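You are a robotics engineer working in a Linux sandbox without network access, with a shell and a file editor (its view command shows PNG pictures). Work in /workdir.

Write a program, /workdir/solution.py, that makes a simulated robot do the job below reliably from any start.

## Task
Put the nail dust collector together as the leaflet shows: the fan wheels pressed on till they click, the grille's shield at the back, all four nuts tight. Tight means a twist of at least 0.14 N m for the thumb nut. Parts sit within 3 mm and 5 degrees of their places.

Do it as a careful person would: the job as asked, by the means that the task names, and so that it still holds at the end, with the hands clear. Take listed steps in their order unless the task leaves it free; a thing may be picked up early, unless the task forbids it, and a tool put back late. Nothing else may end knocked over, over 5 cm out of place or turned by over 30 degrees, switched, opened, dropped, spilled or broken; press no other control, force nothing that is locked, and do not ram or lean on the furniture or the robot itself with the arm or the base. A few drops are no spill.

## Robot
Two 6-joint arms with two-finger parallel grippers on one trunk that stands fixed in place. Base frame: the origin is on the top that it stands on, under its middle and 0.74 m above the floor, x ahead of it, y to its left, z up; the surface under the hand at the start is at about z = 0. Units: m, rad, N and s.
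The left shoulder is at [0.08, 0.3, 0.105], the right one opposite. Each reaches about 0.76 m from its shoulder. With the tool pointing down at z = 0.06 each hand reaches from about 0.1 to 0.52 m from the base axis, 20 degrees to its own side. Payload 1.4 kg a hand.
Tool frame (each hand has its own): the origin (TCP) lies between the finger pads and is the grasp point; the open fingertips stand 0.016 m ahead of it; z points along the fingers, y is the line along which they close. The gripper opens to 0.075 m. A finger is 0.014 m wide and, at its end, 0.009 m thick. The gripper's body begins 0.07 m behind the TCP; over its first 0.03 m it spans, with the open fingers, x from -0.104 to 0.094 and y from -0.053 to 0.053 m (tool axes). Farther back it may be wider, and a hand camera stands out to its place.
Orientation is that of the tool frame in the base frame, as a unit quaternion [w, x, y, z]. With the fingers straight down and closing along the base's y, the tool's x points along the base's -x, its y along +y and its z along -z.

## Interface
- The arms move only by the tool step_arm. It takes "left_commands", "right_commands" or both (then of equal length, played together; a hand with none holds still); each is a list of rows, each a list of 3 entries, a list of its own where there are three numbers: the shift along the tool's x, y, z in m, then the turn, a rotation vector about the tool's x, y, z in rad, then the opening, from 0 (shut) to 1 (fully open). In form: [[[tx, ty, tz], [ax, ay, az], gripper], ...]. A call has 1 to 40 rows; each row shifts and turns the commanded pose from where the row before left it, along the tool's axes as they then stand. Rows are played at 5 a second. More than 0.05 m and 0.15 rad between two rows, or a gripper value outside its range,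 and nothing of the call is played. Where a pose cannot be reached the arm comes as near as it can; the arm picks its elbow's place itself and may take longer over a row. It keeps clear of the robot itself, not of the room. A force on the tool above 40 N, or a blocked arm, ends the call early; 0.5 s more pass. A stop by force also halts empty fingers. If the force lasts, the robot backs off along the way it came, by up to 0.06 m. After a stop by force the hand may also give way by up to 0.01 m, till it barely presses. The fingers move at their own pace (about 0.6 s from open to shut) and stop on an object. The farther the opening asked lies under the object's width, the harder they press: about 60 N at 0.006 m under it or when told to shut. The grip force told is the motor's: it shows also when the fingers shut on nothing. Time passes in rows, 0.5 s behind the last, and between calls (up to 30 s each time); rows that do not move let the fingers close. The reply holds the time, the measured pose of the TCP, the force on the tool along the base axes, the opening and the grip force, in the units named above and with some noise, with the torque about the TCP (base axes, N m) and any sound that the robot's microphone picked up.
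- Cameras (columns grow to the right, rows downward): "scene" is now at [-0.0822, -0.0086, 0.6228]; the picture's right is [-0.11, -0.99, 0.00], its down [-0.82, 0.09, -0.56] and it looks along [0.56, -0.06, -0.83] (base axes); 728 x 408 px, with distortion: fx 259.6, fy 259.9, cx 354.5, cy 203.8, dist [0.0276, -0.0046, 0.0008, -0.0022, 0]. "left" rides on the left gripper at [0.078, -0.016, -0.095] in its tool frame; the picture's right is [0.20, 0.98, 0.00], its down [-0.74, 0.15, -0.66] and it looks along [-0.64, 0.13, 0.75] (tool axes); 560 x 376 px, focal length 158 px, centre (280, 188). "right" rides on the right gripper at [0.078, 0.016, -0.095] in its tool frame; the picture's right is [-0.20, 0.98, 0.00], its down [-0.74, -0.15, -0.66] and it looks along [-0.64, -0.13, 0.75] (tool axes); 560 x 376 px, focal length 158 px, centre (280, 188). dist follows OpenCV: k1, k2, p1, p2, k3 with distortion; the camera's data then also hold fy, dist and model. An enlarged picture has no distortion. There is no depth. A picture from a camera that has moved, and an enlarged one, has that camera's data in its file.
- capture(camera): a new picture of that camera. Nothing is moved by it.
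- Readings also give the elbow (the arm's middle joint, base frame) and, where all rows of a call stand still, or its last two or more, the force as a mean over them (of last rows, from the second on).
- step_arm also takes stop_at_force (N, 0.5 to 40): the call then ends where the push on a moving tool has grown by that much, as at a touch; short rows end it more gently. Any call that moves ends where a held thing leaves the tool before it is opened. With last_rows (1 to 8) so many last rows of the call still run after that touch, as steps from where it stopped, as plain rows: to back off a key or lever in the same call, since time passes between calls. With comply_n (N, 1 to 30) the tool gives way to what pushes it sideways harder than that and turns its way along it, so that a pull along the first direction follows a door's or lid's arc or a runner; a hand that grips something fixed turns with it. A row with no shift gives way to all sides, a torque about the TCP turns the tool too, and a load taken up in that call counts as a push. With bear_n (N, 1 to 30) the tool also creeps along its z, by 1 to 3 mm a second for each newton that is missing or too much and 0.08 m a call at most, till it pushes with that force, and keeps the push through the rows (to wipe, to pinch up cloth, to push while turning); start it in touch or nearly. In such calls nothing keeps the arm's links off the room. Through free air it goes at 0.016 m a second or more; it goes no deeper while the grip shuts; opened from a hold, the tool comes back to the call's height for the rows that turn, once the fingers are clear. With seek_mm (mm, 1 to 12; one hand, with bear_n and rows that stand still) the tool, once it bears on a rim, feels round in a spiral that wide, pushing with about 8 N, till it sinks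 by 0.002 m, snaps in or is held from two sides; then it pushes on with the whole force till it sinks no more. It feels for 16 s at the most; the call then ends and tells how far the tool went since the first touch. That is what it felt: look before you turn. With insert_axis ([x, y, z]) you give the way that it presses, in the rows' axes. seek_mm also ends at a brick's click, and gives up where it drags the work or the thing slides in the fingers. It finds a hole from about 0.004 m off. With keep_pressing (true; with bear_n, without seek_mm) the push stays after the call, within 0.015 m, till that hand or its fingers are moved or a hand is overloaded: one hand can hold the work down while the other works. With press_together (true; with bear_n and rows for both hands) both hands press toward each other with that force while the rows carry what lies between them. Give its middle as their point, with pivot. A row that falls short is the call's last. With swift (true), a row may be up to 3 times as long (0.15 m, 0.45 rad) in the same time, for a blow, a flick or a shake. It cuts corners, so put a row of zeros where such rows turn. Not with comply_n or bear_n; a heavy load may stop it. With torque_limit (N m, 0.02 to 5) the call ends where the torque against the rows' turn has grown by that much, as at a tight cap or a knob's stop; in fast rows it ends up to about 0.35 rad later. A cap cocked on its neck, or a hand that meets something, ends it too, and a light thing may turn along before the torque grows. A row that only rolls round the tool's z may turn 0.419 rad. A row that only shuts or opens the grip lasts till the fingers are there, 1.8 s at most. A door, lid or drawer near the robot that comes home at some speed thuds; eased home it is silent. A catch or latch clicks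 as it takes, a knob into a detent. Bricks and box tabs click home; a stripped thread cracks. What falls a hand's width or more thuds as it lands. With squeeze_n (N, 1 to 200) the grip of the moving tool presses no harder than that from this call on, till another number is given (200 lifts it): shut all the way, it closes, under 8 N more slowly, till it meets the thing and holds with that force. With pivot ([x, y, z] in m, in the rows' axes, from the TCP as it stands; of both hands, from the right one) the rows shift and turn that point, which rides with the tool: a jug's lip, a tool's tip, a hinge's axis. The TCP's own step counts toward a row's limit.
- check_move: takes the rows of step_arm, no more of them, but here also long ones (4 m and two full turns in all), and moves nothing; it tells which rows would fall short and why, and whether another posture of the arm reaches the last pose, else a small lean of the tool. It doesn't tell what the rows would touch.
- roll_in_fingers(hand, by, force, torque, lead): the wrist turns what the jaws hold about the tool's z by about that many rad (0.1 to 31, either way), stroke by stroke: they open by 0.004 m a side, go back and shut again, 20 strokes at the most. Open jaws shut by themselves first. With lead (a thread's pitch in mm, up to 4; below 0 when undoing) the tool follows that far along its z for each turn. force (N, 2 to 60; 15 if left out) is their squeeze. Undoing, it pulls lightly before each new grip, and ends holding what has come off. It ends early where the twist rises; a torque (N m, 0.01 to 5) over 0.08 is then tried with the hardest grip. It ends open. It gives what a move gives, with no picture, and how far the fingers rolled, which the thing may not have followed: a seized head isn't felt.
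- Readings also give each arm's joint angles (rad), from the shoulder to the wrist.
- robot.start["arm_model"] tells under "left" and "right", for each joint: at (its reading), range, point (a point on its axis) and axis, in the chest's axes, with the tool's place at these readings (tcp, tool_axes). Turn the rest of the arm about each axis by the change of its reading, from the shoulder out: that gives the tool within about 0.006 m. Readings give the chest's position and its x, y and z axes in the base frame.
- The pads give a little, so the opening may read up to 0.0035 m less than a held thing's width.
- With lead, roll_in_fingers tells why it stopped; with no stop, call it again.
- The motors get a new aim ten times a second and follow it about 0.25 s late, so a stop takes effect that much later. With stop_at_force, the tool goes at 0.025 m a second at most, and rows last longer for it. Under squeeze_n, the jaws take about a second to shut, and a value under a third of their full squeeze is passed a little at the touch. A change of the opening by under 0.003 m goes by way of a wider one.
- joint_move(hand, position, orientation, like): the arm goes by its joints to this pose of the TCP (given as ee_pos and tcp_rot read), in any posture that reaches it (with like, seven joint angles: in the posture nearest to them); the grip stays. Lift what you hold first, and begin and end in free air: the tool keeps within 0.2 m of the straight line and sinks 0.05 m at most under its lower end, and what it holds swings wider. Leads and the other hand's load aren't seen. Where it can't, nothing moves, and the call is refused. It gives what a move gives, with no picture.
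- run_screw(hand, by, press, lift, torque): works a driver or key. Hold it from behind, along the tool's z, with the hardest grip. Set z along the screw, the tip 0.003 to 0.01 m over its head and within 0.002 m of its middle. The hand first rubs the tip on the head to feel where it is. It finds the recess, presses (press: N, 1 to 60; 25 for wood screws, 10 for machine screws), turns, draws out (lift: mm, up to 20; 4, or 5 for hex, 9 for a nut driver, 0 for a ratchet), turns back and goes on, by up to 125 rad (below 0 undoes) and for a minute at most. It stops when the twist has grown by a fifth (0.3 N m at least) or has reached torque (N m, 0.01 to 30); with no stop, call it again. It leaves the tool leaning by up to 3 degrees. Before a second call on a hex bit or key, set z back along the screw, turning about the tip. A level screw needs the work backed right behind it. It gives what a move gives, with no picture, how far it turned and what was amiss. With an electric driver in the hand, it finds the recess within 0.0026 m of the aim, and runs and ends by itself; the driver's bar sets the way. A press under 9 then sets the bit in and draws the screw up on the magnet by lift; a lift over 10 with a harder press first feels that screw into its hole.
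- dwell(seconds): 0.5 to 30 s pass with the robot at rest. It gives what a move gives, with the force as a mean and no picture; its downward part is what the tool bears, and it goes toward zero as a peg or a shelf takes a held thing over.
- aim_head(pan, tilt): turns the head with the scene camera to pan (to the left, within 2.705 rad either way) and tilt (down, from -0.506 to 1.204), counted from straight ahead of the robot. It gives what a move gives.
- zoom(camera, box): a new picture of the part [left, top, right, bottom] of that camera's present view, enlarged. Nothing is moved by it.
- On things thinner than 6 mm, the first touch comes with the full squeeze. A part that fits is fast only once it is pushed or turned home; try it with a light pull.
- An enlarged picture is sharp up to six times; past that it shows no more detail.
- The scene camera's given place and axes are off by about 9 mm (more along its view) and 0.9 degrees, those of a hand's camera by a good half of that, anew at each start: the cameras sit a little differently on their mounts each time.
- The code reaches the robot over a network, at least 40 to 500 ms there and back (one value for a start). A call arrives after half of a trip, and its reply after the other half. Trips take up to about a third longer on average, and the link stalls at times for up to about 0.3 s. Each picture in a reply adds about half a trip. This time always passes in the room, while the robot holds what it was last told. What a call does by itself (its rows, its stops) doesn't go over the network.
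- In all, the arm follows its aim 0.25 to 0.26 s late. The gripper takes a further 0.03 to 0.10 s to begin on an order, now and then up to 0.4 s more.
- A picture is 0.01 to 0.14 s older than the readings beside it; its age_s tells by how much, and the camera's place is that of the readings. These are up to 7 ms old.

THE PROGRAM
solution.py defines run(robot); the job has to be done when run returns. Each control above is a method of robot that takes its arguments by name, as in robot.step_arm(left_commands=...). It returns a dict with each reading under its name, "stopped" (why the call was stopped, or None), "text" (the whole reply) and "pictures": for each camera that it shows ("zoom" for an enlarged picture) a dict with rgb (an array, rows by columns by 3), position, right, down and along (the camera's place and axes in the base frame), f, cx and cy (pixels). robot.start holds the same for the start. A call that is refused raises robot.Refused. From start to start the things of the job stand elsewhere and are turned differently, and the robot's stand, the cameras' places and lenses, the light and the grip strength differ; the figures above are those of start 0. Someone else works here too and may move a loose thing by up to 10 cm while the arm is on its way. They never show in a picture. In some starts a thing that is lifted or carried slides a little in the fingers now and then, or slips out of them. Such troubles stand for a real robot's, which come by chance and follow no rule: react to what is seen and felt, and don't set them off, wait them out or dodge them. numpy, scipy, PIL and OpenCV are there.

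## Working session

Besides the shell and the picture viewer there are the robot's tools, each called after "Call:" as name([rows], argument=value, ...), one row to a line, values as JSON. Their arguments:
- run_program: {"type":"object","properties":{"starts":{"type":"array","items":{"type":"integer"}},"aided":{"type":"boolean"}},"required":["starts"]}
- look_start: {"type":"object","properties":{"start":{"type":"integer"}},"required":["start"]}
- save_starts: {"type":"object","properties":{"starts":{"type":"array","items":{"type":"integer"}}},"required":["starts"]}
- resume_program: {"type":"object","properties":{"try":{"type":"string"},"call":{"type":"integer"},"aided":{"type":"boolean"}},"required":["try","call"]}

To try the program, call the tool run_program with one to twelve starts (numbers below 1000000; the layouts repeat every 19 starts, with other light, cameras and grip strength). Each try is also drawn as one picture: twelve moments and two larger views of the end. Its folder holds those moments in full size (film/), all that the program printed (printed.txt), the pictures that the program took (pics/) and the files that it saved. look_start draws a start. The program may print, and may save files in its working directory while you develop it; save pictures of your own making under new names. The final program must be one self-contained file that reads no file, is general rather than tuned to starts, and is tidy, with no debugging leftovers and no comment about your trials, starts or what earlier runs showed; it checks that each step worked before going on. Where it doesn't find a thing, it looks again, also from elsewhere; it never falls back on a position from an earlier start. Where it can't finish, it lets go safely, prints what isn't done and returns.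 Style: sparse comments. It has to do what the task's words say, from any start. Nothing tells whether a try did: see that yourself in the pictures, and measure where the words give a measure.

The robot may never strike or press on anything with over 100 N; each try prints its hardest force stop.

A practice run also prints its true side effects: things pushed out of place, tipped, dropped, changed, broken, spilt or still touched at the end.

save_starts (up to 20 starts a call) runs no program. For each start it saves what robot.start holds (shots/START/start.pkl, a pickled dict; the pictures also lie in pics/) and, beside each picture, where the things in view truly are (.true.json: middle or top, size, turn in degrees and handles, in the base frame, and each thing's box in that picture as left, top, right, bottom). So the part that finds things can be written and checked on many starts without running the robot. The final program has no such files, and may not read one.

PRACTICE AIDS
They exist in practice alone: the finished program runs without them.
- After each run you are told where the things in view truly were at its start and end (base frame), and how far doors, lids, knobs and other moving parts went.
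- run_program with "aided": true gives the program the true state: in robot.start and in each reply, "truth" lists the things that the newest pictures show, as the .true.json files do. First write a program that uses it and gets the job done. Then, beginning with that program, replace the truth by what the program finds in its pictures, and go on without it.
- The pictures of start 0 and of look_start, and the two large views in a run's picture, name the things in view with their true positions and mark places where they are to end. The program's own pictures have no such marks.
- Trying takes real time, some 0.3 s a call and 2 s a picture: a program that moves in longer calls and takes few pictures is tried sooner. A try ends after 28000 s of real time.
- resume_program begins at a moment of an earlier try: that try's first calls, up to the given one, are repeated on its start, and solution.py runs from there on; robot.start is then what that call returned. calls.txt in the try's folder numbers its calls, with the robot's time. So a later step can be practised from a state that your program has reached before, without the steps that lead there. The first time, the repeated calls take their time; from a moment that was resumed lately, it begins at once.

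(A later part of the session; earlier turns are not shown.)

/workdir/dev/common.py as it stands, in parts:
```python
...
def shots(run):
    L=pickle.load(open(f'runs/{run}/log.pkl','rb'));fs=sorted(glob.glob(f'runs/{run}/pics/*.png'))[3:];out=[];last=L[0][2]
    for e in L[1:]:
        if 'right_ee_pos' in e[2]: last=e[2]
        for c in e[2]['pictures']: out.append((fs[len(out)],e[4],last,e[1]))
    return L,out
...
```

```bash
cd /workdir; cat dev/vis.py dev/shapes.py dev/ba.py dev/common.py
```

```text
from functools import cached_property
import cv2
import numpy as np
from kin import *

MM = 1e-3


def move(T, P):
    return np.asarray(P, float) @ T[:3, :3].T + T[:3, 3]


def twist(x):
    return pose(x[:3], rot(x[3:6]))


def untwist(T):
    return np.r_[T[:3, 3], rvec(T[:3, :3])]


def unit(v):
    v = np.asarray(v, float)
    return v / np.maximum(np.linalg.norm(v, axis=-1, keepdims=True), 1e-12)


class Shape:
    """Upright boxes (x, y, width, depth, z) and discs (x, y, diameter, z) in mm; later ones override earlier."""

    def __init__(self, *prisms, pad=None, step=1.0):
        self.prisms = [np.array(p, float) * MM for p in prisms]
        self.pad = pad
        self.top = max(p[-1] for p in self.prisms)
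        self.half = np.max([np.abs(p[:2]) + (p[2:4] if len(p) == 5 else p[2]) / 2 for p in self.prisms], 0)
        edges = []
        for k, p in enumerate(self.prisms):
            if len(p) == 4:
                a = np.linspace(0, 2 * np.pi, max(16, int(np.pi * p[2] / MM / step + .37)), endpoint=False)
                out = np.c_[np.cos(a), np.sin(a)]
                xy = p[:2] + out * p[2] / 2
            else:
                xy, out = [], []
                for n in np.array([[1., 0], [0, 1], [-1, 0], [0, -1]]):
                    t = n[::-1] * [-1, 1]
                    count = int(abs(t @ p[2:4]) / MM / step + .37)
                    s = np.linspace(-1, 1, count + 2)[1:-1, None]
                    xy.append(p[:2] + (n + s * t) * p[2:4] / 2)
                    out.append(np.tile(n, (count, 1)))
                    corner = p[:2] + (n + t) * p[2:4] / 2
                    hs = np.sort(self.height(corner + np.array([[1, 1], [1, -1], [-1, 1], [-1, -1]]) * .2 * MM))
                    lo, hi = (hs[2], hs[3]) if hs[3] - hs[2] > hs[1] - hs[0] else (hs[0], hs[1])
                    for z in np.linspace(lo, hi, int((hi - lo) / MM / step + .37) + 2)[2:-2]:
                        edges.append([[*corner, z, 0, 0, 1, 1, k]])
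                xy, out = np.vstack(xy), np.vstack(out)
            inner, outer = self.height(xy - out * .2 * MM), self.height(xy + out * .2 * MM)
            ok = (np.abs(inner - outer) > .2 * MM) & (np.abs(inner - p[-1]) < 1e-6)
            rest = np.c_[-out[:, 1], out[:, 0], np.zeros(len(out))]
            wall, index = np.abs(inner - outer), np.full(len(out), k)
            edges.append(np.c_[xy, np.maximum(inner, outer), rest, np.ones(len(out)), index][ok])
            edges.append(np.c_[xy, np.minimum(inner, outer), rest, wall, index][ok])
        self.edges = np.vstack(edges)

    @cached_property
    def grid(self):
        gx, gy = (np.arange(-h - MM, h + MM, MM / 2) for h in self.half)
        return self.height(np.stack(np.meshgrid(gx, gy, indexing='ij'), -1))

    def height(self, xy):
        h = np.zeros(xy.shape[:-1])
        for p in self.prisms:
            d = np.abs(xy - p[:2])
            h[np.hypot(d[..., 0], d[..., 1]) < p[2] / 2 if len(p) == 4 else (d < p[2:4] / 2).all(-1)] = p[-1]
        return h

    def hides(self, P, eye, skip=1.2 * MM):
        ray = unit(eye - P)
        with np.errstate(divide='ignore', invalid='ignore'):
            a = (np.r_[-self.half, 0] - P) / ray
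            b = (np.r_[self.half, self.top] - P) / ray
        near = np.maximum(np.nanmax(np.minimum(a, b), 1), skip)
        far = np.nanmin(np.maximum(a, b), 1)
        hit = np.flatnonzero(far > near)
        s = near[hit, None] + (far - near)[hit, None] * np.linspace(0, 1, 40) ** 1.5
        X = P[hit, None] + ray[hit, None] * s[..., None]
        i = np.clip(np.rint((X[..., :2] + self.half + MM) / (MM / 2)).astype(int), 0, np.array(self.grid.shape) - 1)
        hidden = np.zeros(len(P), bool)
        hidden[hit] = (self.grid[i[..., 0], i[..., 1]] > X[..., 2] + .4 * MM).any(1)
        return hidden

    def outline(self, eye):
        rims = [self.edges]
        for k, p in enumerate(self.prisms):
            d = eye[:2] - p[:2]
            if len(p) == 4 and np.hypot(*d) > p[2]:
                for a in np.arctan2(d[1], d[0]) + np.array([1, -1]) * np.arccos(p[2] / 2 / np.hypot(*d)):
                    n = np.array([np.cos(a), np.sin(a)])
                    lo, hi = self.height(p[:2] + n * (p[2] / 2 + np.array([[.2], [-.2]]) * MM))
                    for z in np.linspace(lo, hi, max(0, int((hi - lo) / MM + .37)) + 2)[2:-2]:
                        rims.append([[*(p[:2] + n * p[2] / 2), z, 0, 0, 1, 1, k]])
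        return np.vstack(rims)


class View:
    def __init__(self, pic):
        rgb = pic['rgb']
        self.f, self.c = pic['f'], np.array([pic['cx'], pic['cy']]) - .5
        if pic.get('dist') is not None:
            K = np.array([[self.f, 0, self.c[0]], [0, pic['fy'], self.c[1]], [0, 0, 1]])
            rgb = cv2.undistort(rgb, K, np.asarray(pic['dist'], float), None, K * [[1, 1, 1], [1, self.f / pic['fy'], 1], [1, 1, 1]])
        self.rgb = rgb
        self.size = np.array(rgb.shape[1::-1])
        self.img = np.log(cv2.GaussianBlur(rgb.astype(np.float32), (0, 0), .7) + 40)
        U, _, V = np.linalg.svd(np.c_[pic['right'], pic['down'], pic['along']])
        self.T = pose(pic['position'], U @ V)
        self.mask = np.zeros(rgb.shape[:2], np.uint8)

    def project(self, X):
        return X[..., :2] / np.maximum(X[..., 2:], 1e-3) * self.f + self.c

    def ray(self, u):
        u = (np.asarray(u, float) - self.c) / self.f
        return np.concatenate([u, np.ones(u.shape[:-1] + (1,))], -1)

    def shows(self, u, border=3):
        ok = ((u > border) & (u < self.size - 1 - border)).all(-1)
        i = np.clip(np.rint(u).astype(int), 0, self.size - 1)
        return ok & (self.mask[i[..., 1], i[..., 0]] == 0)

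    def sample(self, img, u):
        u = u.astype(np.float32)
        return cv2.remap(img, u[..., 0], u[..., 1], cv2.INTER_LINEAR, borderMode=cv2.BORDER_REPLICATE)

    def visible(self, shape, T, others=(), gap=3.0):
        """Edge points of a shape at pose T (camera frame) that are in sight, and their picture normals."""
        eye = inv(T)[:3, 3]
        E = shape.outline(eye)
        X = move(T, E[:, :3])
        u = self.project(X)
        t = self.project(move(T, E[:, :3] + E[:, 3:6] * MM)) - u
        n = unit(t)[:, ::-1] * [-1, 1]
        wall = self.project(move(T, E[:, :3] + np.outer(np.minimum(E[:, 6], .02), [0, 0, 1]))) - u
        ok = (X[:, 2] > .03) & self.shows(u) & ((E[:, 6] == 1) | (np.abs((wall * n).sum(1)) > 4))
        walk = np.cumsum(np.minimum(np.linalg.norm(t, axis=1) / gap, 1))
        ok &= np.diff(np.floor(walk), prepend=0) > 0
        ok[ok] = ~shape.hides(E[ok, :3], eye)
        for other, To in others:
            ok[ok] = ~other.hides(move(inv(To), X[ok]), inv(To)[:3, 3])
        self.last = ok, E
        return E[ok, :3], u[ok], n[ok]

    def edges(self, u, n, reach):
        """The three best edges along each normal: offsets in pixels and strengths."""
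        s = np.arange(-reach - 1, reach + 1.01, .5)
        line = u[:, None] + n[:, None] * s[:, None]
        t = (n[:, ::-1] * [-1, 1])[:, None]
        prof = sum(self.sample(self.img, line + t * k) for k in (-1.2, 0, 1.2)) / 3
        g = np.linalg.norm(prof[:, 2:] - prof[:, :-2], axis=2)
        a, b, c = g[:, :-2], g[:, 1:-1], g[:, 2:]
        peak = np.where((b > a) & (b >= c) & (b > .012) & self.shows(line[:, 2:-2], 1), b, 0)
        at = s[2:-2] + .25 * (a - c) / np.minimum(a - 2 * b + c, -1e-9)
        best = np.argsort(-peak, 1)[:, :3]
        return np.take_along_axis(at, best, 1), np.take_along_axis(peak, best, 1)

    def slopes(self, X, n):
        z = X[:, 2:]
        a = np.c_[n, -(n * X[:, :2] / z).sum(1)] * self.f / z
        return np.c_[a, np.cross(X, a)]


def pick_edges(now, at, strength, scale):
    d = now[:, None] - at
    vote = np.minimum(strength / .08, 1) * (strength / np.maximum(strength[:, :1], 1e-9)) ** .5 / (1 + (d / scale) ** 2) ** 2
    k = vote.argmax(1)[:, None]
    return np.take_along_axis(d, k, 1)[:, 0], np.take_along_axis(vote, k, 1)[:, 0]


def fit(view, shape, T, prior, reaches=(8, 4, 2.5), others=()):
    """Refines T (shape in the camera frame); prior is the information on a twist applied from the left."""
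    T0 = T
    for reach in reaches:
        P, u, n = view.visible(shape, T, others)
        if len(P) < 10:
            return T, 0, prior * 0
        at, strength = view.edges(u, n, reach)
        for scale in np.geomspace(reach / 1.5, max(reach / 4, .6), 5):
            X = move(T, P)
            d, w = pick_edges(((view.project(X) - u) * n).sum(1), at, strength, scale)
            J = view.slopes(X, n)
            H = J.T @ (J * w[:, None]) / (2 * scale) ** 2
            T = twist(-np.linalg.solve(H + prior, J.T @ (d * w) / (2 * scale) ** 2 + prior @ untwist(T @ inv(T0)))) @ T
    return T, np.mean((np.abs(d) < 1) & (w > .05)), H


def shifts(view, shape, T, span, count=3):
    P, u, n = view.visible(shape, T, gap=6)
    g = np.stack([cv2.Sobel(cv2.GaussianBlur(view.img, (0, 0), 1.2), cv2.CV_32F, *k) / 8 for k in ((1, 0), (0, 1))], -1)
    out = []
    s = np.arange(-span, span + .1, 1.5)
    score = np.zeros((len(s), len(s)))
    X = move(T, P)
    for i, a in enumerate(s):
        U = np.stack([view.project(X @ rot(np.array([a, b, 0]) / view.f).T) for b in s])
        k = np.clip(np.rint(U).astype(int), 0, view.size - 1)
        G = g[k[..., 1], k[..., 0]]
        along = np.linalg.norm((G * n[None, :, None]).sum(-1), axis=-1)
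        full = np.linalg.norm(G.reshape(*G.shape[:2], 6), axis=-1)
        score[i] = (np.minimum(along / .03, 1) * (along / (full + .003)) ** 4 * view.shows(U)).mean(1)
    peaks = np.argwhere(score == cv2.dilate(score, np.ones((3, 3))))
    peaks = sorted(peaks, key=lambda p: -score[tuple(p)])[:count]
    return [pose(R=rot(np.array([s[i], s[j], 0]) / view.f)) @ T for i, j in peaks]


def draw(view, shape, T, k=2, img=None, colour=(255, 0, 0), others=()):
    if img is None:
        img = cv2.resize(view.rgb, None, fx=k, fy=k, interpolation=cv2.INTER_CUBIC)
        img[cv2.resize(view.mask, None, fx=k, fy=k, interpolation=cv2.INTER_NEAREST) > 0, 2] = 130
    P, u, n = view.visible(shape, T, others)
    for p in (u + .5) * k - .5:
        cv2.circle(img, tuple(np.rint(p * 16).astype(int)), 12, colour, -1, cv2.LINE_AA, 4)
    return img
from vis import *
CASE0=dict(H=67,hp=43,ym=-23.5,rw=172,rd=86,hd=43,wx=42.5,wd=77,wf=12,so=44,si=35,sh=20,sf=12,sx=98,sy=37,sd=5.5,st=81,px=60,py=-57,pd=7,pt=50,W=220,D=165,yc=29.5)
def case(g):
    globals().update({'_'+k:v for k,v in g.items()})
    B=_D/2
    p=[(0,(_ym-B)/2,_W,_ym+B,_hp),(0,(_ym+B)/2,_W,B-_ym,_H),(0,_yc,_rw,_rd,_hd)]
    for s in (-1,1):
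        p+=[(s*_wx,_yc,_wd,_wf),(s*_wx,_yc,_so,_sh),(s*_wx,_yc,_si,_sf),(s*_px,_py,_pd,_pt),(s*_sx,_yc+_sy,_sd,_st),(s*_sx,_yc-_sy,_sd,_st)]
    return Shape(*p)
from shapes import *
from scipy.optimize import least_squares
import scipy.sparse as sp
def bundle(make,g,free,views,Ts,rounds=3,reach=3,verbose=True,others=None):
    g=dict(g);Ts=list(Ts)
    for it in range(rounds):
        S=make(g);Ss=[make({**g,k:g[k]+1e-4}) for k in free]
        n=len(free);H=np.eye(n)/4**2;b=np.zeros(n);keep=[];qs=[]
        for i,v in enumerate(views):
            prior=np.diag(1/np.array([.02,.02,.02,.1,.1,.1])**2)
            Ts[i],q,_=fit(v,S,Ts[i],prior,(reach,));qs.append(q)
            T=Ts[i];P,u,nn=v.visible(S,T);ok,E=v.last
            if len(P)<10: continue
            at,st=v.edges(u,nn,reach);d,w=pick_edges(np.zeros(len(P)),at,st,reach/2.5 if it<rounds-1 else .8)
            J=v.slopes(move(T,P),nn);eye=inv(T)[:3,3]
            G=[]
            for S2 in Ss:
                E2=S2.outline(eye)
                if E2.shape==E.shape and np.abs(E2-E)[:,:3].max()<1e-5: dP=(E2[ok,:3]-P)/1e-4
                else:
                    from scipy.spatial import cKDTree
                    dd,k=cKDTree(E2[:,:3]).query(P); dP=(E2[k,:3]-P)/1e-4*(dd<1e-6)[:,None]
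                G.append((J[:,:3]*(dP@T[:3,:3].T)).sum(1))
            G=np.array(G).T
            A=J.T@(J*w[:,None])+prior;B=J.T@(G*w[:,None]);Ai=np.linalg.inv(A)
            H+=G.T@(G*w[:,None])-B.T@Ai@B;b+=G.T@(d*w)-B.T@Ai@(J.T@(d*w))
        dx=-np.linalg.solve(H,b)*1.3
        for k,x in zip(free,dx):g[k]+=x
    sd=np.sqrt(np.diag(np.linalg.inv(H)))
    if verbose:print('q',np.round(np.mean(qs),3),' '.join(f'{k}={g[k]:.2f}({s:.2f})' for k,s in zip(free,sd)))
    return g,Ts
import sys; sys.path.insert(0,'dev')
from ba import *; from vt import *
import pickle,time
np.set_printoptions(precision=2,suppress=True,linewidth=200)
CAM=pose([.078,.016,-.095],Rot.from_matrix(np.array([[-.2028,.9792,0],[-.7385,-.153,-.6567],[-.6431,-.133,.7541]]).T).as_matrix())@twist(np.array([.3,.35,-.27,.4,-.18,.08])*1e-3)
def rq(r):
    q=np.delete(r['right_joint angles'],2)
    for i in range(3):
        T=fk(q);J=jac(q);R=Rot.from_quat(np.roll(r['right_tcp_rot'],-1)).as_matrix()
        A=np.vstack([J[:3]/1e-4,J[3:]/6e-4,np.eye(6)/4e-4]);b=np.r_[(r['right_ee_pos']-T[:3,3])/1e-4,rvec(R@T[:3,:3].T)/6e-4,(np.delete(r['right_joint angles'],2)-q)/4e-4]
        q=q+np.linalg.lstsq(A,b,rcond=None)[0]
    return q
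def shots(run):
    L=pickle.load(open(f'runs/{run}/log.pkl','rb'));fs=sorted(glob.glob(f'runs/{run}/pics/*.png'))[3:];out=[];last=L[0][2]
    for e in L[1:]:
        if 'right_ee_pos' in e[2]: last=e[2]
        for c in e[2]['pictures']: out.append((fs[len(out)],e[4],last,e[1]))
    return L,out
X7=np.r_[np.radians([-0.81,0.19,0.25,-0.24,-2.52,-1.01]),np.array([-6.01,0.03,4.99])/1e3,np.radians([-0.06,0.89,-0.5])]
X0=np.r_[np.radians([0.82,0.56,-0.57,-1.63,0.67,1.76]),np.array([7.13,0.27,-1.57])/1e3,np.radians([0.27,-1.01,1.33])]
```

```bash
cd /workdir; cat dev/base.py dev/log.py dev/t.py dev/vt.py; cat dev/e5.py
```

```text
np.set_printoptions(precision=4,suppress=True,linewidth=160)
def readT(r,h='right'):
    return pose(r[h+'_ee_pos'],Rot.from_quat(np.roll(r[h+'_tcp_rot'],-1)).as_matrix())
def readq(r,h='right'):
    q=np.delete(r[h+'_joint angles'],2); return Q0+(q-Q0)*SIGN[h]
class A:
    def __init__(s,robot,h='right'):
        s.robot=robot;s.h=h;s.r=robot.start;s.T=readT(s.r,h);s.g=1;s.q=readq(s.r,h)
    def rows(s,Ts,**k):
        rows=[];T=s.T
        for U in Ts:
            D=inv(T)@U;rows.append([D[:3,3].tolist(),rvec(D[:3,:3]).tolist(),s.g]);T=U
        for i in range(0,len(rows),40):
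            s.r=s.robot.step_arm(**{s.h+'_commands':rows[i:i+40]},**k)
        s.T=T; s.show()
    def show(s):
        D=readT(s.r,s.h);print('t',s.r['clock'],'stop',s.r['stopped'],'cmd',s.T[:3,3],'err',(D[:3,3]-s.T[:3,3])*1000,np.degrees(rvec(D[:3,:3]@s.T[:3,:3].T)),'dq',np.degrees(readq(s.r,s.h)-ik(s.T,s.h)) if ik(s.T,s.h) is not None else None,'F',s.r[s.h+'_wrist_force'],s.r[s.h+'_moment'])
    def goq(s,q):
        q0=s.q if np.abs(fk(s.q,s.h)-s.T).max()<.003 else ik(s.T,s.h);n=1;s.q=q
        while True:
            Ts=[fk(q0+(q-q0)*i/n,s.h) for i in range(n+1)]
            Ds=[inv(a)@b for a,b in zip(Ts,Ts[1:])]
            if max(np.linalg.norm(D[:3,3]) for D in Ds)<.035 and max(np.linalg.norm(rvec(D[:3,:3])) for D in Ds)<.13: break
            n+=1
        s.rows(Ts[1:])
CAM=pose([.078,.016,-.095],np.array([[-.2028,.9792,0],[-.7385,-.153,-.6567],[-.6431,-.133,.7541]]).T)
def viewq(p,target,lo=.12):
    from scipy.optimize import least_squares
    best=None
    rng=np.random.default_rng(0)
    for i in range(12):
        def res(q):
            C=fk(q)@CAM; d=np.array(target)-C[:3,3]; d/=np.linalg.norm(d)
            want=CAM[:3,:3]@np.array([0,-.55,.835])
            return np.r_[(C[:3,3]-p)*10,fk(q)[:3,:3]@want-d,max(0,lo-fk(q)[2,3])*50,(q-[0,.4,1.3,1,1.57,0])*.01]
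        o=least_squares(res,rng.uniform(QLO+.2,QHI-.2)*.5+.5*np.array([0,.4,1.3,1,1.57,0]),bounds=(QLO+.1,QHI-.1))
        if best is None or o.cost<best.cost:best=o

    return best.x

def proj(p,X):
    d=np.array(X)-p['position'];z=d@p['along'];return np.array([p['cx']+p['f']*(d@p['right'])/z,p['cy']+p['f']*(d@p['down'])/z])
def zoomat(robot,cam,p,X,k):
    H,W=p['rgb'].shape[:2];u=proj(p,X);w,h=W/k/2,H/k/2
    u=np.clip(u,[w,h],[W-w,H-h])
    return robot.zoom(camera=cam,box=[float(u[0]-w),float(u[1]-h),float(u[0]+w),float(u[1]+h)])['pictures']['zoom']
import pickle as _pickle, time as _time
class Logged:
    def __init__(s, robot):
        s._r = robot; s.start = robot.start; s.Refused = robot.Refused; s.log = [('start', {}, s._strip(robot.start), 0)]; s.note = None
    def _strip(s, r):
        o = dict(r); o['pictures'] = {k: {a: b for a, b in p.items() if a != 'rgb'} for k, p in r['pictures'].items()}; return o
    def __getattr__(s, n):
        f = getattr(s._r, n)
        def g(**k):
            t = _time.time(); r = f(**k); s.log.append((n, k, s._strip(r), _time.time() - t, s.note)); return r
        return g
    def save(s):
        _pickle.dump(s.log, open('log.pkl', 'wb'))
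_run = run
def run(robot):
    L = Logged(robot); t = _time.time()
    try: _run(L)
    finally:
        L.save(); print('real', round(_time.time() - t), 'cpu', round(_time.process_time()), 'calls', len(L.log))
from common import *
L,S=shots('008_start7');print([ (s[1],s[2]['right_finger_gap']) for s in S[:10:2]]);print(CAM.round(5).tolist())
V=[View(load(s[0])) for s in S[:10]];gap=[s[2]['right_finger_gap'] for s in S[:10]]
C=CAM@twist(X7[6:])
def tri(obs):
    def res(x): return np.concatenate([V[i].project(move(inv(C),[x[0],x[1]+sg*gap[i]/2,x[2]]))-u for i,sg,u in obs])
    o=least_squares(res,[0,0,0]);print(o.x*1000,np.abs(o.fun).max())
tri([(1,-1,(108,141)),(5,-1,(215,124)),(9,-1,(290,109))])
tri([(1,1,(495,74)),(5,1,(378,94)),(9,1,(298,108))])
tri([(1,-1,(134,179)),(5,-1,(233,161))])
tri([(5,-1,(165,223)),(9,-1,(259,204))])
tri([(5,1,(435,179)),(9,1,(336,196))])
tri([(0,-1,(80,218)),(4,-1,(151,216)),(8,-1,(209,208))])
tri([(4,1,(475,203)),(8,1,(395,215))])
tri([(4,1,(489,236)),(8,1,(406,243))])
tri([(0,-1,(30,313)),(4,-1,(119,305)),(8,-1,(189,300))])
z=[s[0] for s in S if s[1] and s[1][0]=='part']
sheet(z[0:16],'view/a.png',4,.8);sheet(z[16:],'view/b.png',4,.8)
import json,glob,sys,numpy as np,cv2
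from PIL import Image
def load(fn):
    d=json.load(open(fn[:-4]+'.json')); d={k:(np.array(v) if isinstance(v,list) else v) for k,v in d.items()}; d['rgb']=np.array(Image.open(fn).convert('RGB')); return d
def sheet(ims,fn,cols=2,scale=1):
    ims=[np.array(Image.open(i).convert('RGB')) if isinstance(i,str) else i for i in ims]
    ims=[np.dstack([i]*3) if i.ndim==2 else i for i in ims]
    H=max(i.shape[0] for i in ims);W=max(i.shape[1] for i in ims)
    rows=(len(ims)+cols-1)//cols
    o=np.zeros((rows*H,cols*W,3),np.uint8)
    for k,i in enumerate(ims): o[k//cols*H:k//cols*H+i.shape[0],k%cols*W:k%cols*W+i.shape[1]]=i
    if scale!=1:o=cv2.resize(o,None,fx=scale,fy=scale,interpolation=cv2.INTER_AREA if scale<1 else cv2.INTER_CUBIC)
    Image.fromarray(o).save(fn)
if __name__=='__main__':
    sheet(sys.argv[3:],sys.argv[1],int(sys.argv[2]))
def rq(r):
    q=np.delete(r['right_joint angles'],2)
    for i in range(2):
        T=fk(q);J=jac(q);R=Rot.from_quat(np.roll(r['right_tcp_rot'],-1)).as_matrix()
        A=np.vstack([J[:3]/1e-4,J[3:]/6e-4,np.eye(6)/4e-4]);b=np.r_[(r['right_ee_pos']-T[:3,3])/1e-4,rvec(R@T[:3,:3].T)/6e-4,(np.delete(r['right_joint angles'],2)-q)/4e-4]
        q=q+np.linalg.lstsq(A,b,rcond=None)[0]
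    return q
def run(robot):
    a=A(robot); a.show=lambda:None
    for k,(pos,roll) in enumerate((([.33,-.3,.11],0.),([.42,-.3,.11],1.),([.25,-.2,.07],-1.))):
        T=pose(pos,rot([0,np.pi,0])@rot([0,0,roll]));q=ik(T)
        a.goq(ik(pose(np.array(pos)+[0,0,.015],T[:3,:3])))
        r=robot.joint_move(hand='right',position=list(pos),orientation=np.roll(Rot.from_matrix(T[:3,:3]).as_quat(),1).tolist()); a.T=T; a.q=q
        up=ik(pose(np.array(pos)+[0,0,.012],T[:3,:3]))-q
        for name,b,n in (('fast',np.array([.015,-.04,-.035,.035,.03,.03]),1),('slow',np.array([.015,-.04,-.035,.035,.03,.03]),3),('big',np.array([.025,-.06,-.06,.06,.05,.05]),2),('dither',np.array([.012,-.03,-.03,.025,.025,.025]),0)):
            c=q.copy()
            for it in range(7):
                robot.note=('rep',k,name,it,q,c.copy())
                if n: a.rows([fk(c+b),fk(c+b)]+[fk(c+b*(1-(i+1)/n)) for i in range(n)])
                else: a.rows([fk(c+b*s) for s in (1,1,-.8,-.8,.65,.65,-.5,-.5,.4,.4,-.3,-.3,0)])
                if it<5:c=c-(rq(a.r)-q)*(1 if it==0 else .7)
            for it in range(3):
                c=c+[0,.01,0,0,0,0];robot.note=('dn',k,name,it,q,c.copy());a.rows([fk(c)])
        robot.note=None
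        a.rows([T])
```

```bash
cd /workdir; python3 dev/t.py; ls -la view; cat shots/7/pics/*scene.true.json | head -c 5000
```

```text
[(('fing', 1), 0.075), (('fing', 0.7), 0.0532), (('fing', 0.4), 0.03), (('fing', 0.15), 0.011), (('fing', 0), 0.0)]
[[-0.20294, -0.73871, -0.64275, 0.07785], [0.97919, -0.1531, -0.13321, 0.01628], [-0.0, -0.65641, 0.75441, -0.09543], [0.0, 0.0, 0.0, 1.0]]
[ 7.05 -0.63 12.03] 1.7899785424993837
[ 7.53  1.26 12.17] 1.939174541418879
[-6.19 -0.38 15.76] 1.3641663333392842
[ 12.4   -5.   -20.54] 2.6691323546025103
[ 11.34   6.67 -19.16] 1.3152595662575095
[  2.98 -23.46 -47.69] 3.316890564903929
[ 14.18  21.32 -60.01] 2.0845504632009977
[ 11.12  22.29 -64.66] 0.10297119190491344
[  4.58 -23.32 -69.74] 2.600969530628845
total 26764
drwxr-xr-x 2 agent agent     4096 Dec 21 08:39 .
drwxr-xr-x 8 agent agent     4096 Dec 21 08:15 ..
-rw-r--r-- 1 agent agent  2332786 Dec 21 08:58 a.png
-rw-r--r-- 1 agent agent  2776095 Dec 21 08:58 b.png
-rw-r--r-- 1 agent agent    53995 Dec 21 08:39 cal.pkl
-rw-r--r-- 1 agent agent   314475 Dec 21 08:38 case.pkl
-rw-r--r-- 1 agent agent 15374206 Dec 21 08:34 fits.pkl
-rw-r--r-- 1 agent agent  2224640 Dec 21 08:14 m0.png
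-rw-r--r-- 1 agent agent  2171872 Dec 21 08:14 m1.png
-rw-r--r-- 1 agent agent  2130138 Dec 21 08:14 m2.png
{"time_s": 0.0, "things": [{"name": "dust collector case", "centre": [0.457, -0.222, 0.041], "size": [0.22, 0.165, 0.081], "yaw": 135.0, "tilt": 0, "foot_top_z": [0.0, 0.081], "box": [222, 108, 313, 195]}, {"name": "fan motor", "centre": [0.353, -0.077, 0.014], "size": [0.032, 0.032, 0.028], "yaw": 26.0, "tilt": 0, "foot_top_z": [0.0, 0.028], "box": [233, 205, 249, 220]}, {"name": "pleated filter", "centre": [0.55, -0.402, 0.011], "size": [0.079, 0.084, 0.021], "yaw": 95.0, "tilt": 0, "foot_top_z": [0.0, 0.021], "box": [292, 97, 332, 121]}, {"name": "fan motor", "centre": [0.081, -0.128, 0.014], "size": [0.032, 0.032, 0.028], "yaw": -100.0, "tilt": 0, "foot_top_z": [0.0, 0.028], "box": [320, 283, 337, 302]}, {"name": "pleated filter", "centre": [0.642, -0.491, 0.011], "size": [0.079, 0.084, 0.021], "yaw": -137.0, "tilt": 0, "foot_top_z": [0.0, 0.021], "box": [308, 69, 330, 90]}, {"name": "fan guard", "centre": [0.496, -0.557, 0.011], "size": [0.17, 0.084, 0.022], "yaw": 130.0, "tilt": 0, "foot_top_z": [0.0, 0.022]}, {"name": "top grille", "centre": [0.337, -0.39, 0.014], "size": [0.22, 0.106, 0.028], "yaw": 138.0, "tilt": 0, "foot_top_z": [0.0, 0.028], "box": [329, 123, 374, 190]}, {"name": "wrist rest", "centre": [0.708, -0.358, 0.018], "size": [0.194, 0.047, 0.035], "yaw": 145.0, "tilt": 0, "foot_top_z": [0.0, 0.035], "box": [258, 59, 277, 108]}, {"name": "fan wheel", "centre": [0.202, -0.255, 0.008], "size": [0.073, 0.073, 0.016], "yaw": -92.0, "tilt": 0, "foot_top_z": [0.0, 0.016], "box": [328, 203, 360, 232]}, {"name": "fan wheel", "centre": [0.232, -0.044, 0.008], "size": [0.073, 0.073, 0.016], "yaw": 146.0, "tilt": 0, "foot_top_z": [0.0, 0.016], "box": [236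, 244, 273, 279]}, {"name": "thumb nut", "centre": [0.41, -0.038, 0.008], "size": [0.022, 0.022, 0.016], "yaw": -77.0, "tilt": 0, "foot_top_z": [0.0, 0.017], "box": [207, 199, 219, 210]}, {"name": "thumb nut", "centre": [0.369, -0.002, 0.008], "size": [0.022, 0.022, 0.016], "yaw": -5.0, "tilt": 0, "foot_top_z": [0.0, 0.017], "box": [200, 219, 212, 231]}, {"name": "thumb nut", "centre": [0.195, 0.03, 0.008], "size": [0.022, 0.022, 0.016], "yaw": 167.0, "tilt": 0, "foot_top_z": [0.0, 0.017], "box": [221, 290, 235, 303]}, {"name": "thumb nut", "centre": [0.298, 0.06, 0.008], "size": [0.022, 0.022, 0.016], "yaw": -170.0, "tilt": 0, "foot_top_z": [0.0, 0.017], "box": [184, 259, 198, 273]}, {"name": "bamboo tray", "centre": [0.252, 0.426, 0.015], "size": [0.3, 0.36, 0.03], "yaw": 45.0, "tilt": 0, "foot_top_z": [0.0, 0.03], "box": [-30, 298, 123, 420]}, {"name": "dust collector leaflet", "centre": [0.255, -0.587, 0.133], "size": [0.42, 0.193, 0.265], "yaw": 138.0, "tilt": 0, "foot_top_z": [0.0, 0.265], "box": [401, -6, 508, 206]}]}
```

View /workdir/view/a.png

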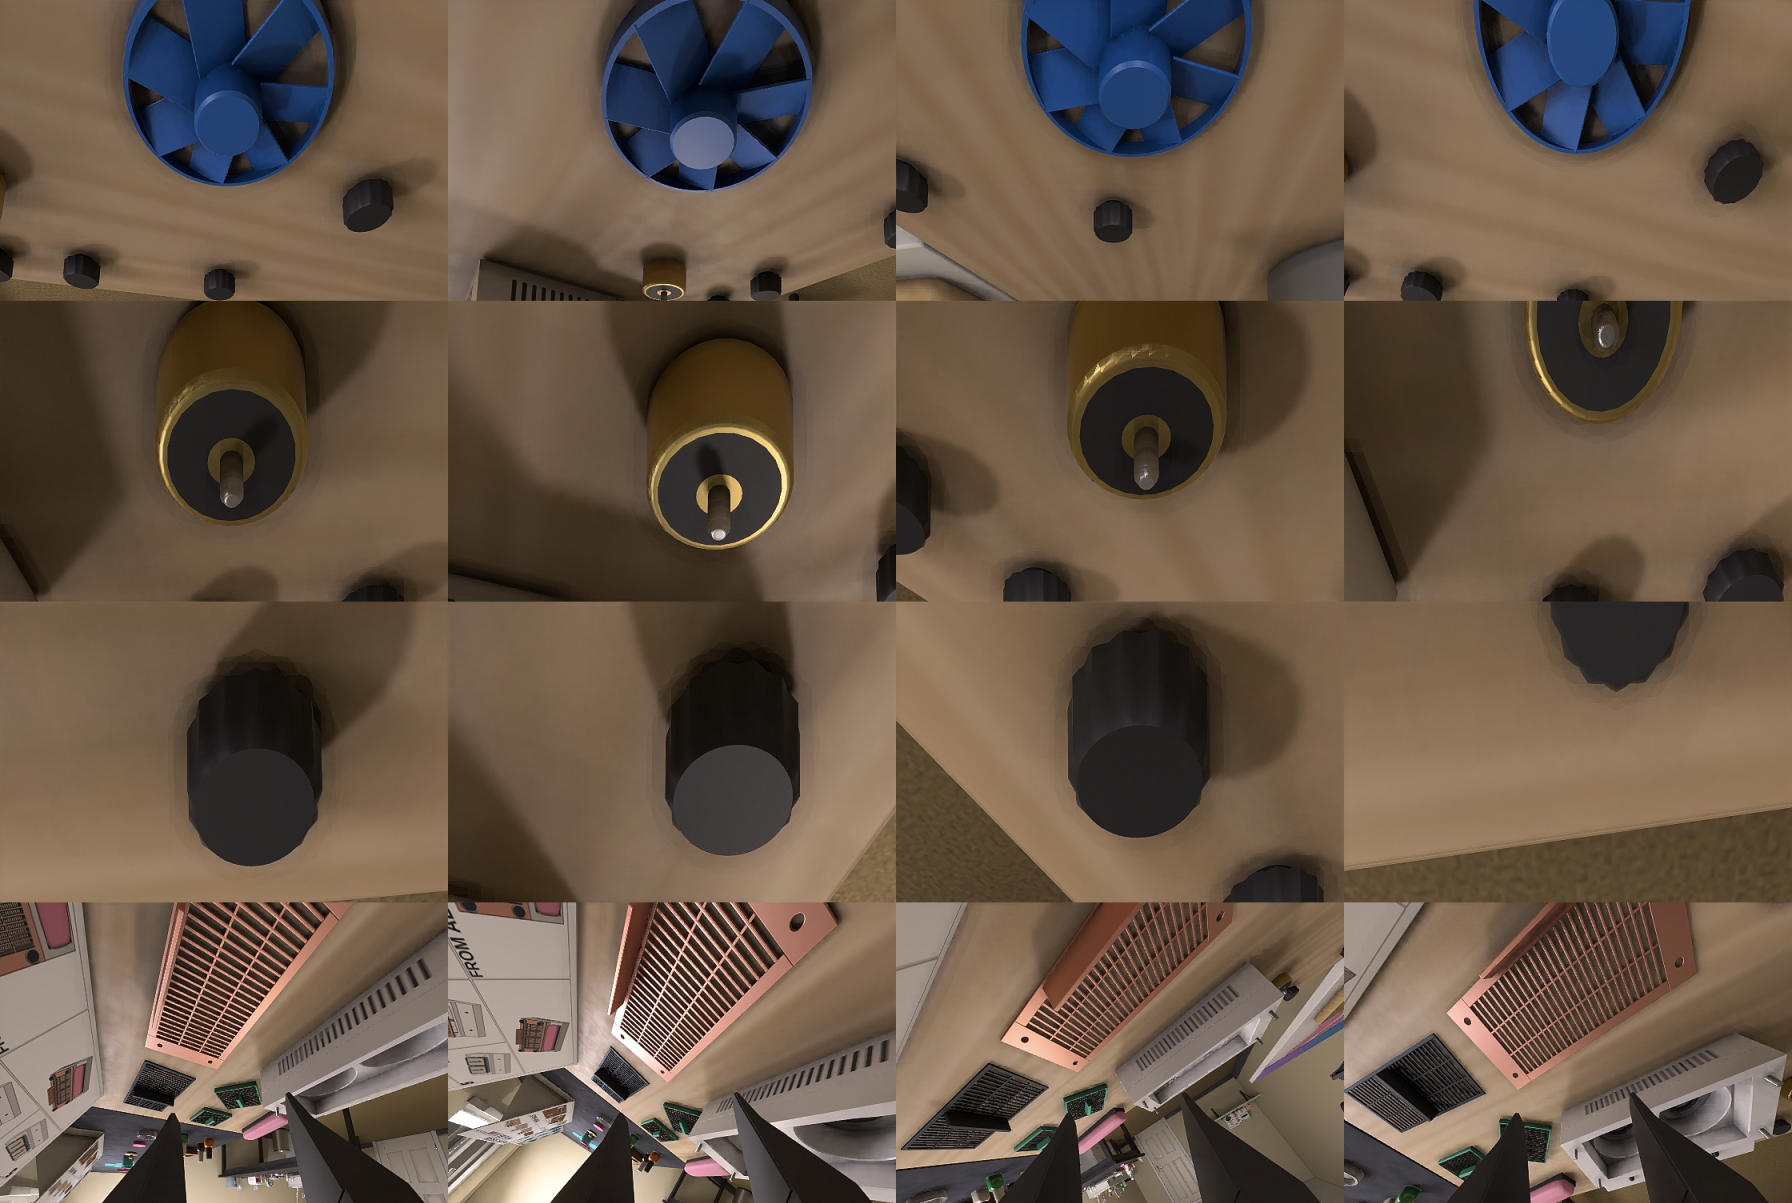

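View /workdir/view/b.png

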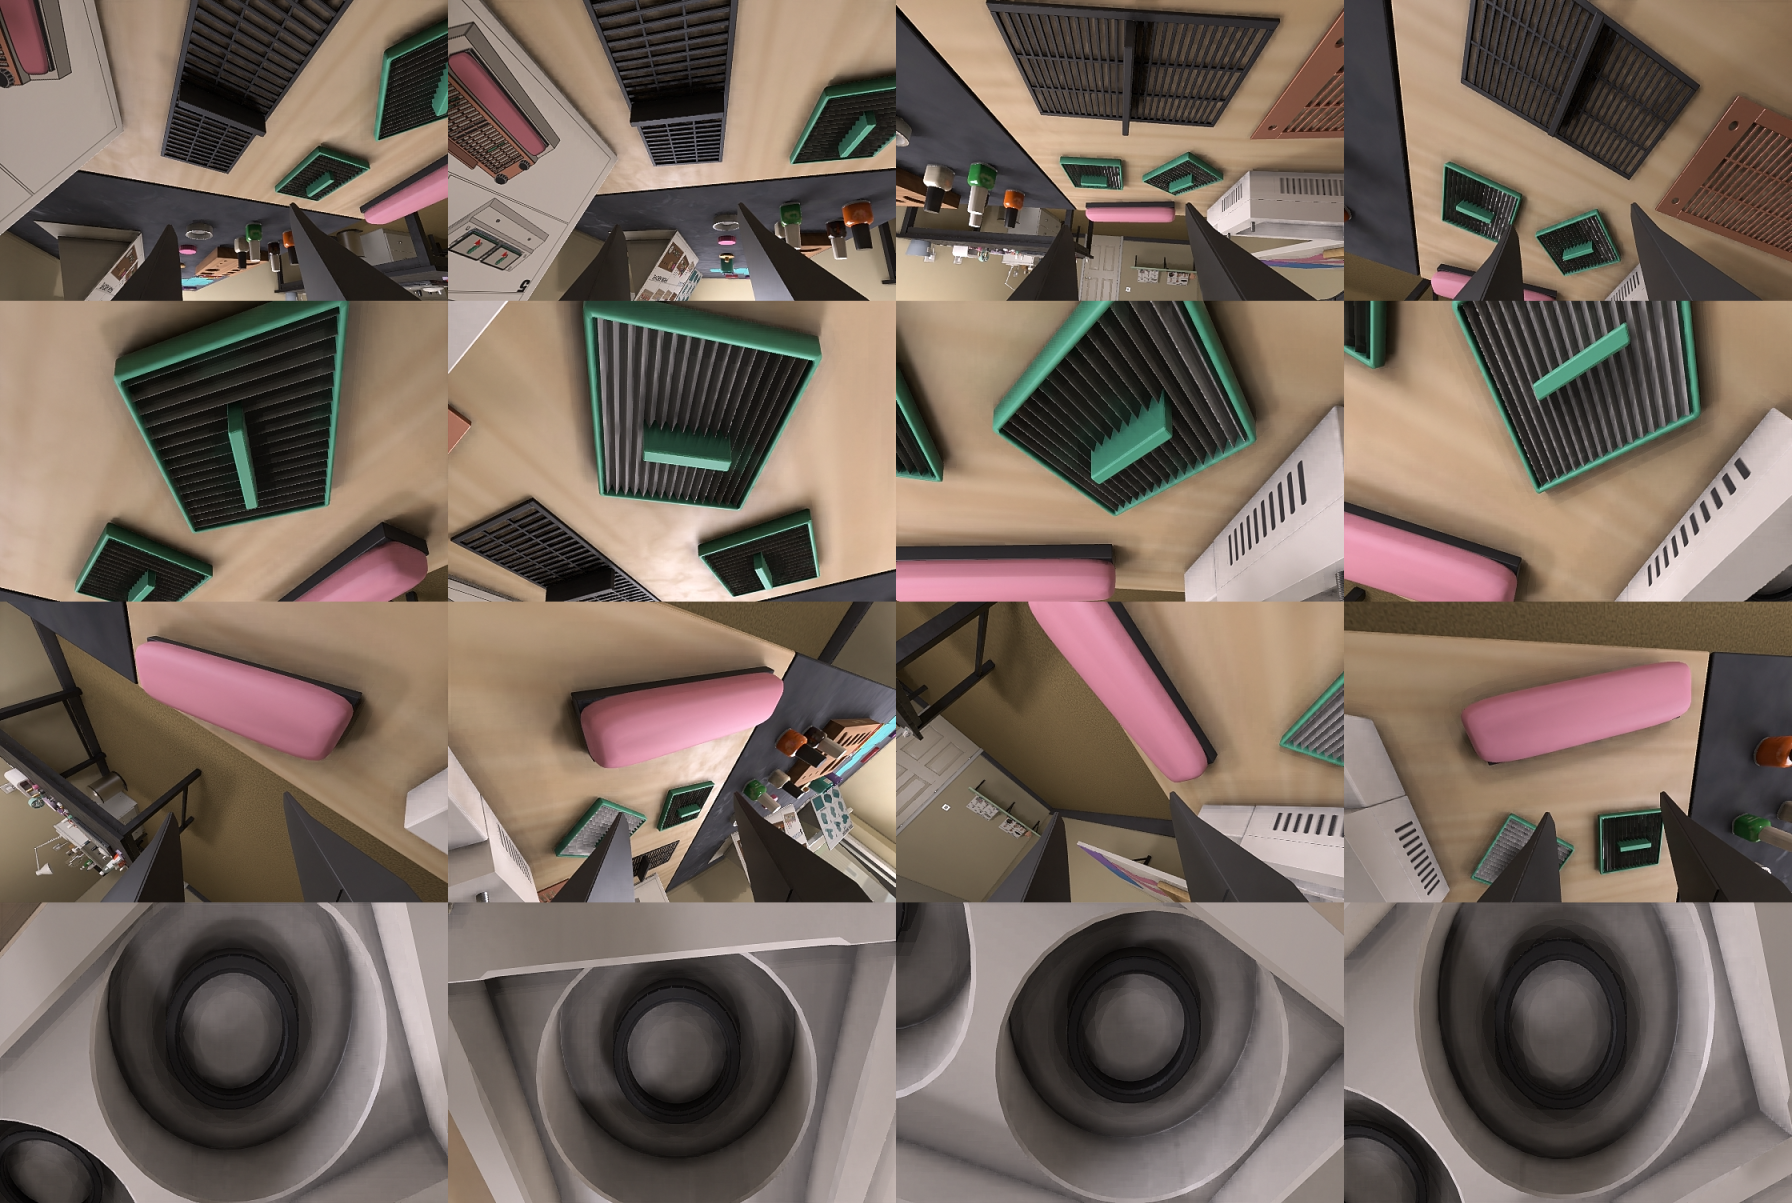

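```bash
cd /workdir; cat dev/e6.py; cat > dev/t.py <<'EOF'
from common import *
L,S=shots('008_start7')
for s in S[10:]: print(s[0][-16:],s[1],s[3].get('box'))
EOF
python3 dev/t.py | head -50; tail -30 runs/008_start7/printed.txt
```

```text
def look(a,robot,X,az,el,d,k,name):
    X=np.array(X);c=X+d*np.array([np.cos(az)*np.cos(el),np.sin(az)*np.cos(el),np.sin(el)])
    q=viewq(c,X,.11);a.goq(q);robot.note=('part',name)
    C=a.T@CAM;p=dict(position=C[:3,3],right=C[:3,0],down=C[:3,1],along=C[:3,2],f=158.4,cx=280,cy=188,rgb=np.zeros((376,560)))
    zoomat(robot,'right',p,X,k);robot.note=None
def run(robot):
    a=A(robot); a.show=lambda:None
    tr={}
    for c in robot.start['truth']: tr.setdefault(c['name'].split()[-1],[]).append(c['centre'])
    a.goq(ik(pose([.2,-.1,.08],rot([0,np.pi,0])@rot([0,0,-2.4]))))
    for g in (1,.7,.4,.15,0):
        a.g=g;a.rows([a.T]*4);robot.note=('fing',g)
        robot.zoom(camera='right',box=[140,140,420,328]);robot.zoom(camera='right',box=[210,140,350,234]);robot.note=None
    a.g=1
    for name,d,k in (('wheel',.15,2.6),('motor',.14,4),('nut',.14,5),('grille',.22,1.5),('guard',.2,1.6),('filter',.17,2.4),('rest',.2,1.5),('case',.17,3.5)):
        X=tr[name][1 if name=='wheel' else 0];az0=np.arctan2(X[1]+.3,X[0]-.06)
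        if name=='case':X=np.array(X)+[-.051,.01,-.02]
        for az,el in ((np.pi,.9),(2.,.8),(-2.,.8),(np.pi,1.45)):
            if name in('guard','grille') and az==2.:az=2.5
            look(a,robot,X,az0+az,el+(.3 if name=='case' and el<1 else 0),d,k,name)
    a.goq(np.array([.2,.2,1.3,.6,1.57,0]))
    robot.aim_head(pan=-.1,tilt=.7)
    p=robot.capture(camera='scene')['pictures']['scene']
    for roll in (0,1.0,-.6):
        a.goq(np.array([.3,-.1,2.05,-.35,.3,roll]));robot.note=('side',roll)
        zoomat(robot,'scene',p,(a.T@[-.02,0,-.04,1])[:3],3.5)
ics/021_zoom.png ('part', 'wheel') [172.25958255022675, 0.0, 387.6441979348421, 144.6153846153846]
ics/024_zoom.png ('part', 'wheel') [172.3101683320932, 0.0, 387.69478371670857, 144.6153846153846]
ics/027_zoom.png ('part', 'wheel') [172.25189509120662, 0.0, 387.636510475822, 144.6153846153846]
ics/030_zoom.png ('part', 'wheel') [172.222593333207, 0.0, 387.60720871782235, 144.6153846153846]
ics/033_zoom.png ('part', 'motor') [209.95689039482977, 0.0, 349.95689039482977, 94.0]
ics/036_zoom.png ('part', 'motor') [209.98972002101488, 0.0, 349.9897200210149, 94.0]
ics/039_zoom.png ('part', 'motor') [209.9515180289651, 0.0, 349.9515180289651, 94.0]
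ics/042_zoom.png ('part', 'motor') [209.90762815027108, 0.0, 349.9076281502711, 94.0]
ics/045_zoom.png ('part', 'nut') [223.9417220919526, 0.0, 335.9417220919526, 75.2]
ics/048_zoom.png ('part', 'nut') [223.94798705885785, 0.0, 335.94798705885785, 75.2]
ics/051_zoom.png ('part', 'nut') [223.95699860966403, 0.0, 335.956998609664, 75.2]
ics/054_zoom.png ('part', 'nut') [223.90328128929616, 0.0, 335.90328128929616, 75.2]
ics/057_zoom.png ('part', 'grille') [93.36995434172607, 0.0, 466.7032876750594, 250.66666666666666]
ics/059_zoom.png ('part', 'grille') [93.35660077912345, 0.0, 466.68993411245674, 250.66666666666666]
ics/062_zoom.png ('part', 'grille') [93.47001587176939, 0.0, 466.8033492051027, 250.66666666666666]
ics/064_zoom.png ('part', 'grille') [93.38887718735938, 0.0, 466.72221052069267, 250.66666666666666]
ics/067_zoom.png ('part', 'guard') [105.03639614886083, 0.0, 455.03639614886083, 235.0]
ics/069_zoom.png ('part', 'guard') [105.01989627865589, 0.0, 455.0198962786559, 235.0]
ics/072_zoom.png ('part', 'guard') [105.0920894832102, 0.0, 455.0920894832102, 235.0]
ics/074_zoom.png ('part', 'guard') [107.05519203511136, 0.0, 457.05519203511136, 235.0]
ics/077_zoom.png ('part', 'filter') [163.35221704922168, 0.0, 396.68555038255505, 156.66666666666669]
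ics/079_zoom.png ('part', 'filter') [163.22955033639607, 0.0, 396.56288366972944, 156.66666666666669]
ics/082_zoom.png ('part', 'filter') [163.4169641894116, 0.0, 396.750297522745, 156.66666666666669]
ics/084_zoom.png ('part', 'filter') [177.90204589371842, 0.0, 411.2353792270518, 156.66666666666669]
ics/087_zoom.png ('part', 'rest') [94.90333189256793, 0.0, 468.2366652259012, 250.66666666666666]
ics/089_zoom.png ('part', 'rest') [93.28088584322958, 0.0, 466.61421917656287, 250.66666666666666]
ics/092_zoom.png ('part', 'rest') [103.1382326860585, 0.0, 476.47156601939184, 250.66666666666666]
ics/094_zoom.png ('part', 'rest') [67.76473394352999, 0.0, 441.0980672768633, 250.66666666666666]
ics/097_zoom.png ('part', 'case') [200.02107996923195, 24.95340504080263, 360.02107996923195, 132.38197646937405]
ics/099_zoom.png ('part', 'case') [200.03971344467936, 28.875701620008677, 360.03971344467936, 136.30427304858011]
ics/102_zoom.png ('part', 'case') [200.01503547729106, 28.820234358958864, 360.01503547729106, 136.2488057875303]
ics/104_zoom.png ('part', 'case') [199.89603581705342, 10.223020814781854, 359.8960358170534, 117.65159224335329]
cs/107_scene.png None None
ics/109_zoom.png ('side', 0) [266.374214172216, 135.3975461670981, 474.374214172216, 251.96897473852667]
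ics/111_zoom.png ('side', 1.0) [268.18483798979696, 137.29180885522473, 476.18483798979696, 253.86323742665328]
ics/113_zoom.png ('side', -0.6) [265.35584134748024, 128.91180195435408, 473.35584134748024, 245.48323052578263]
real 450 cpu 181 calls 90
```

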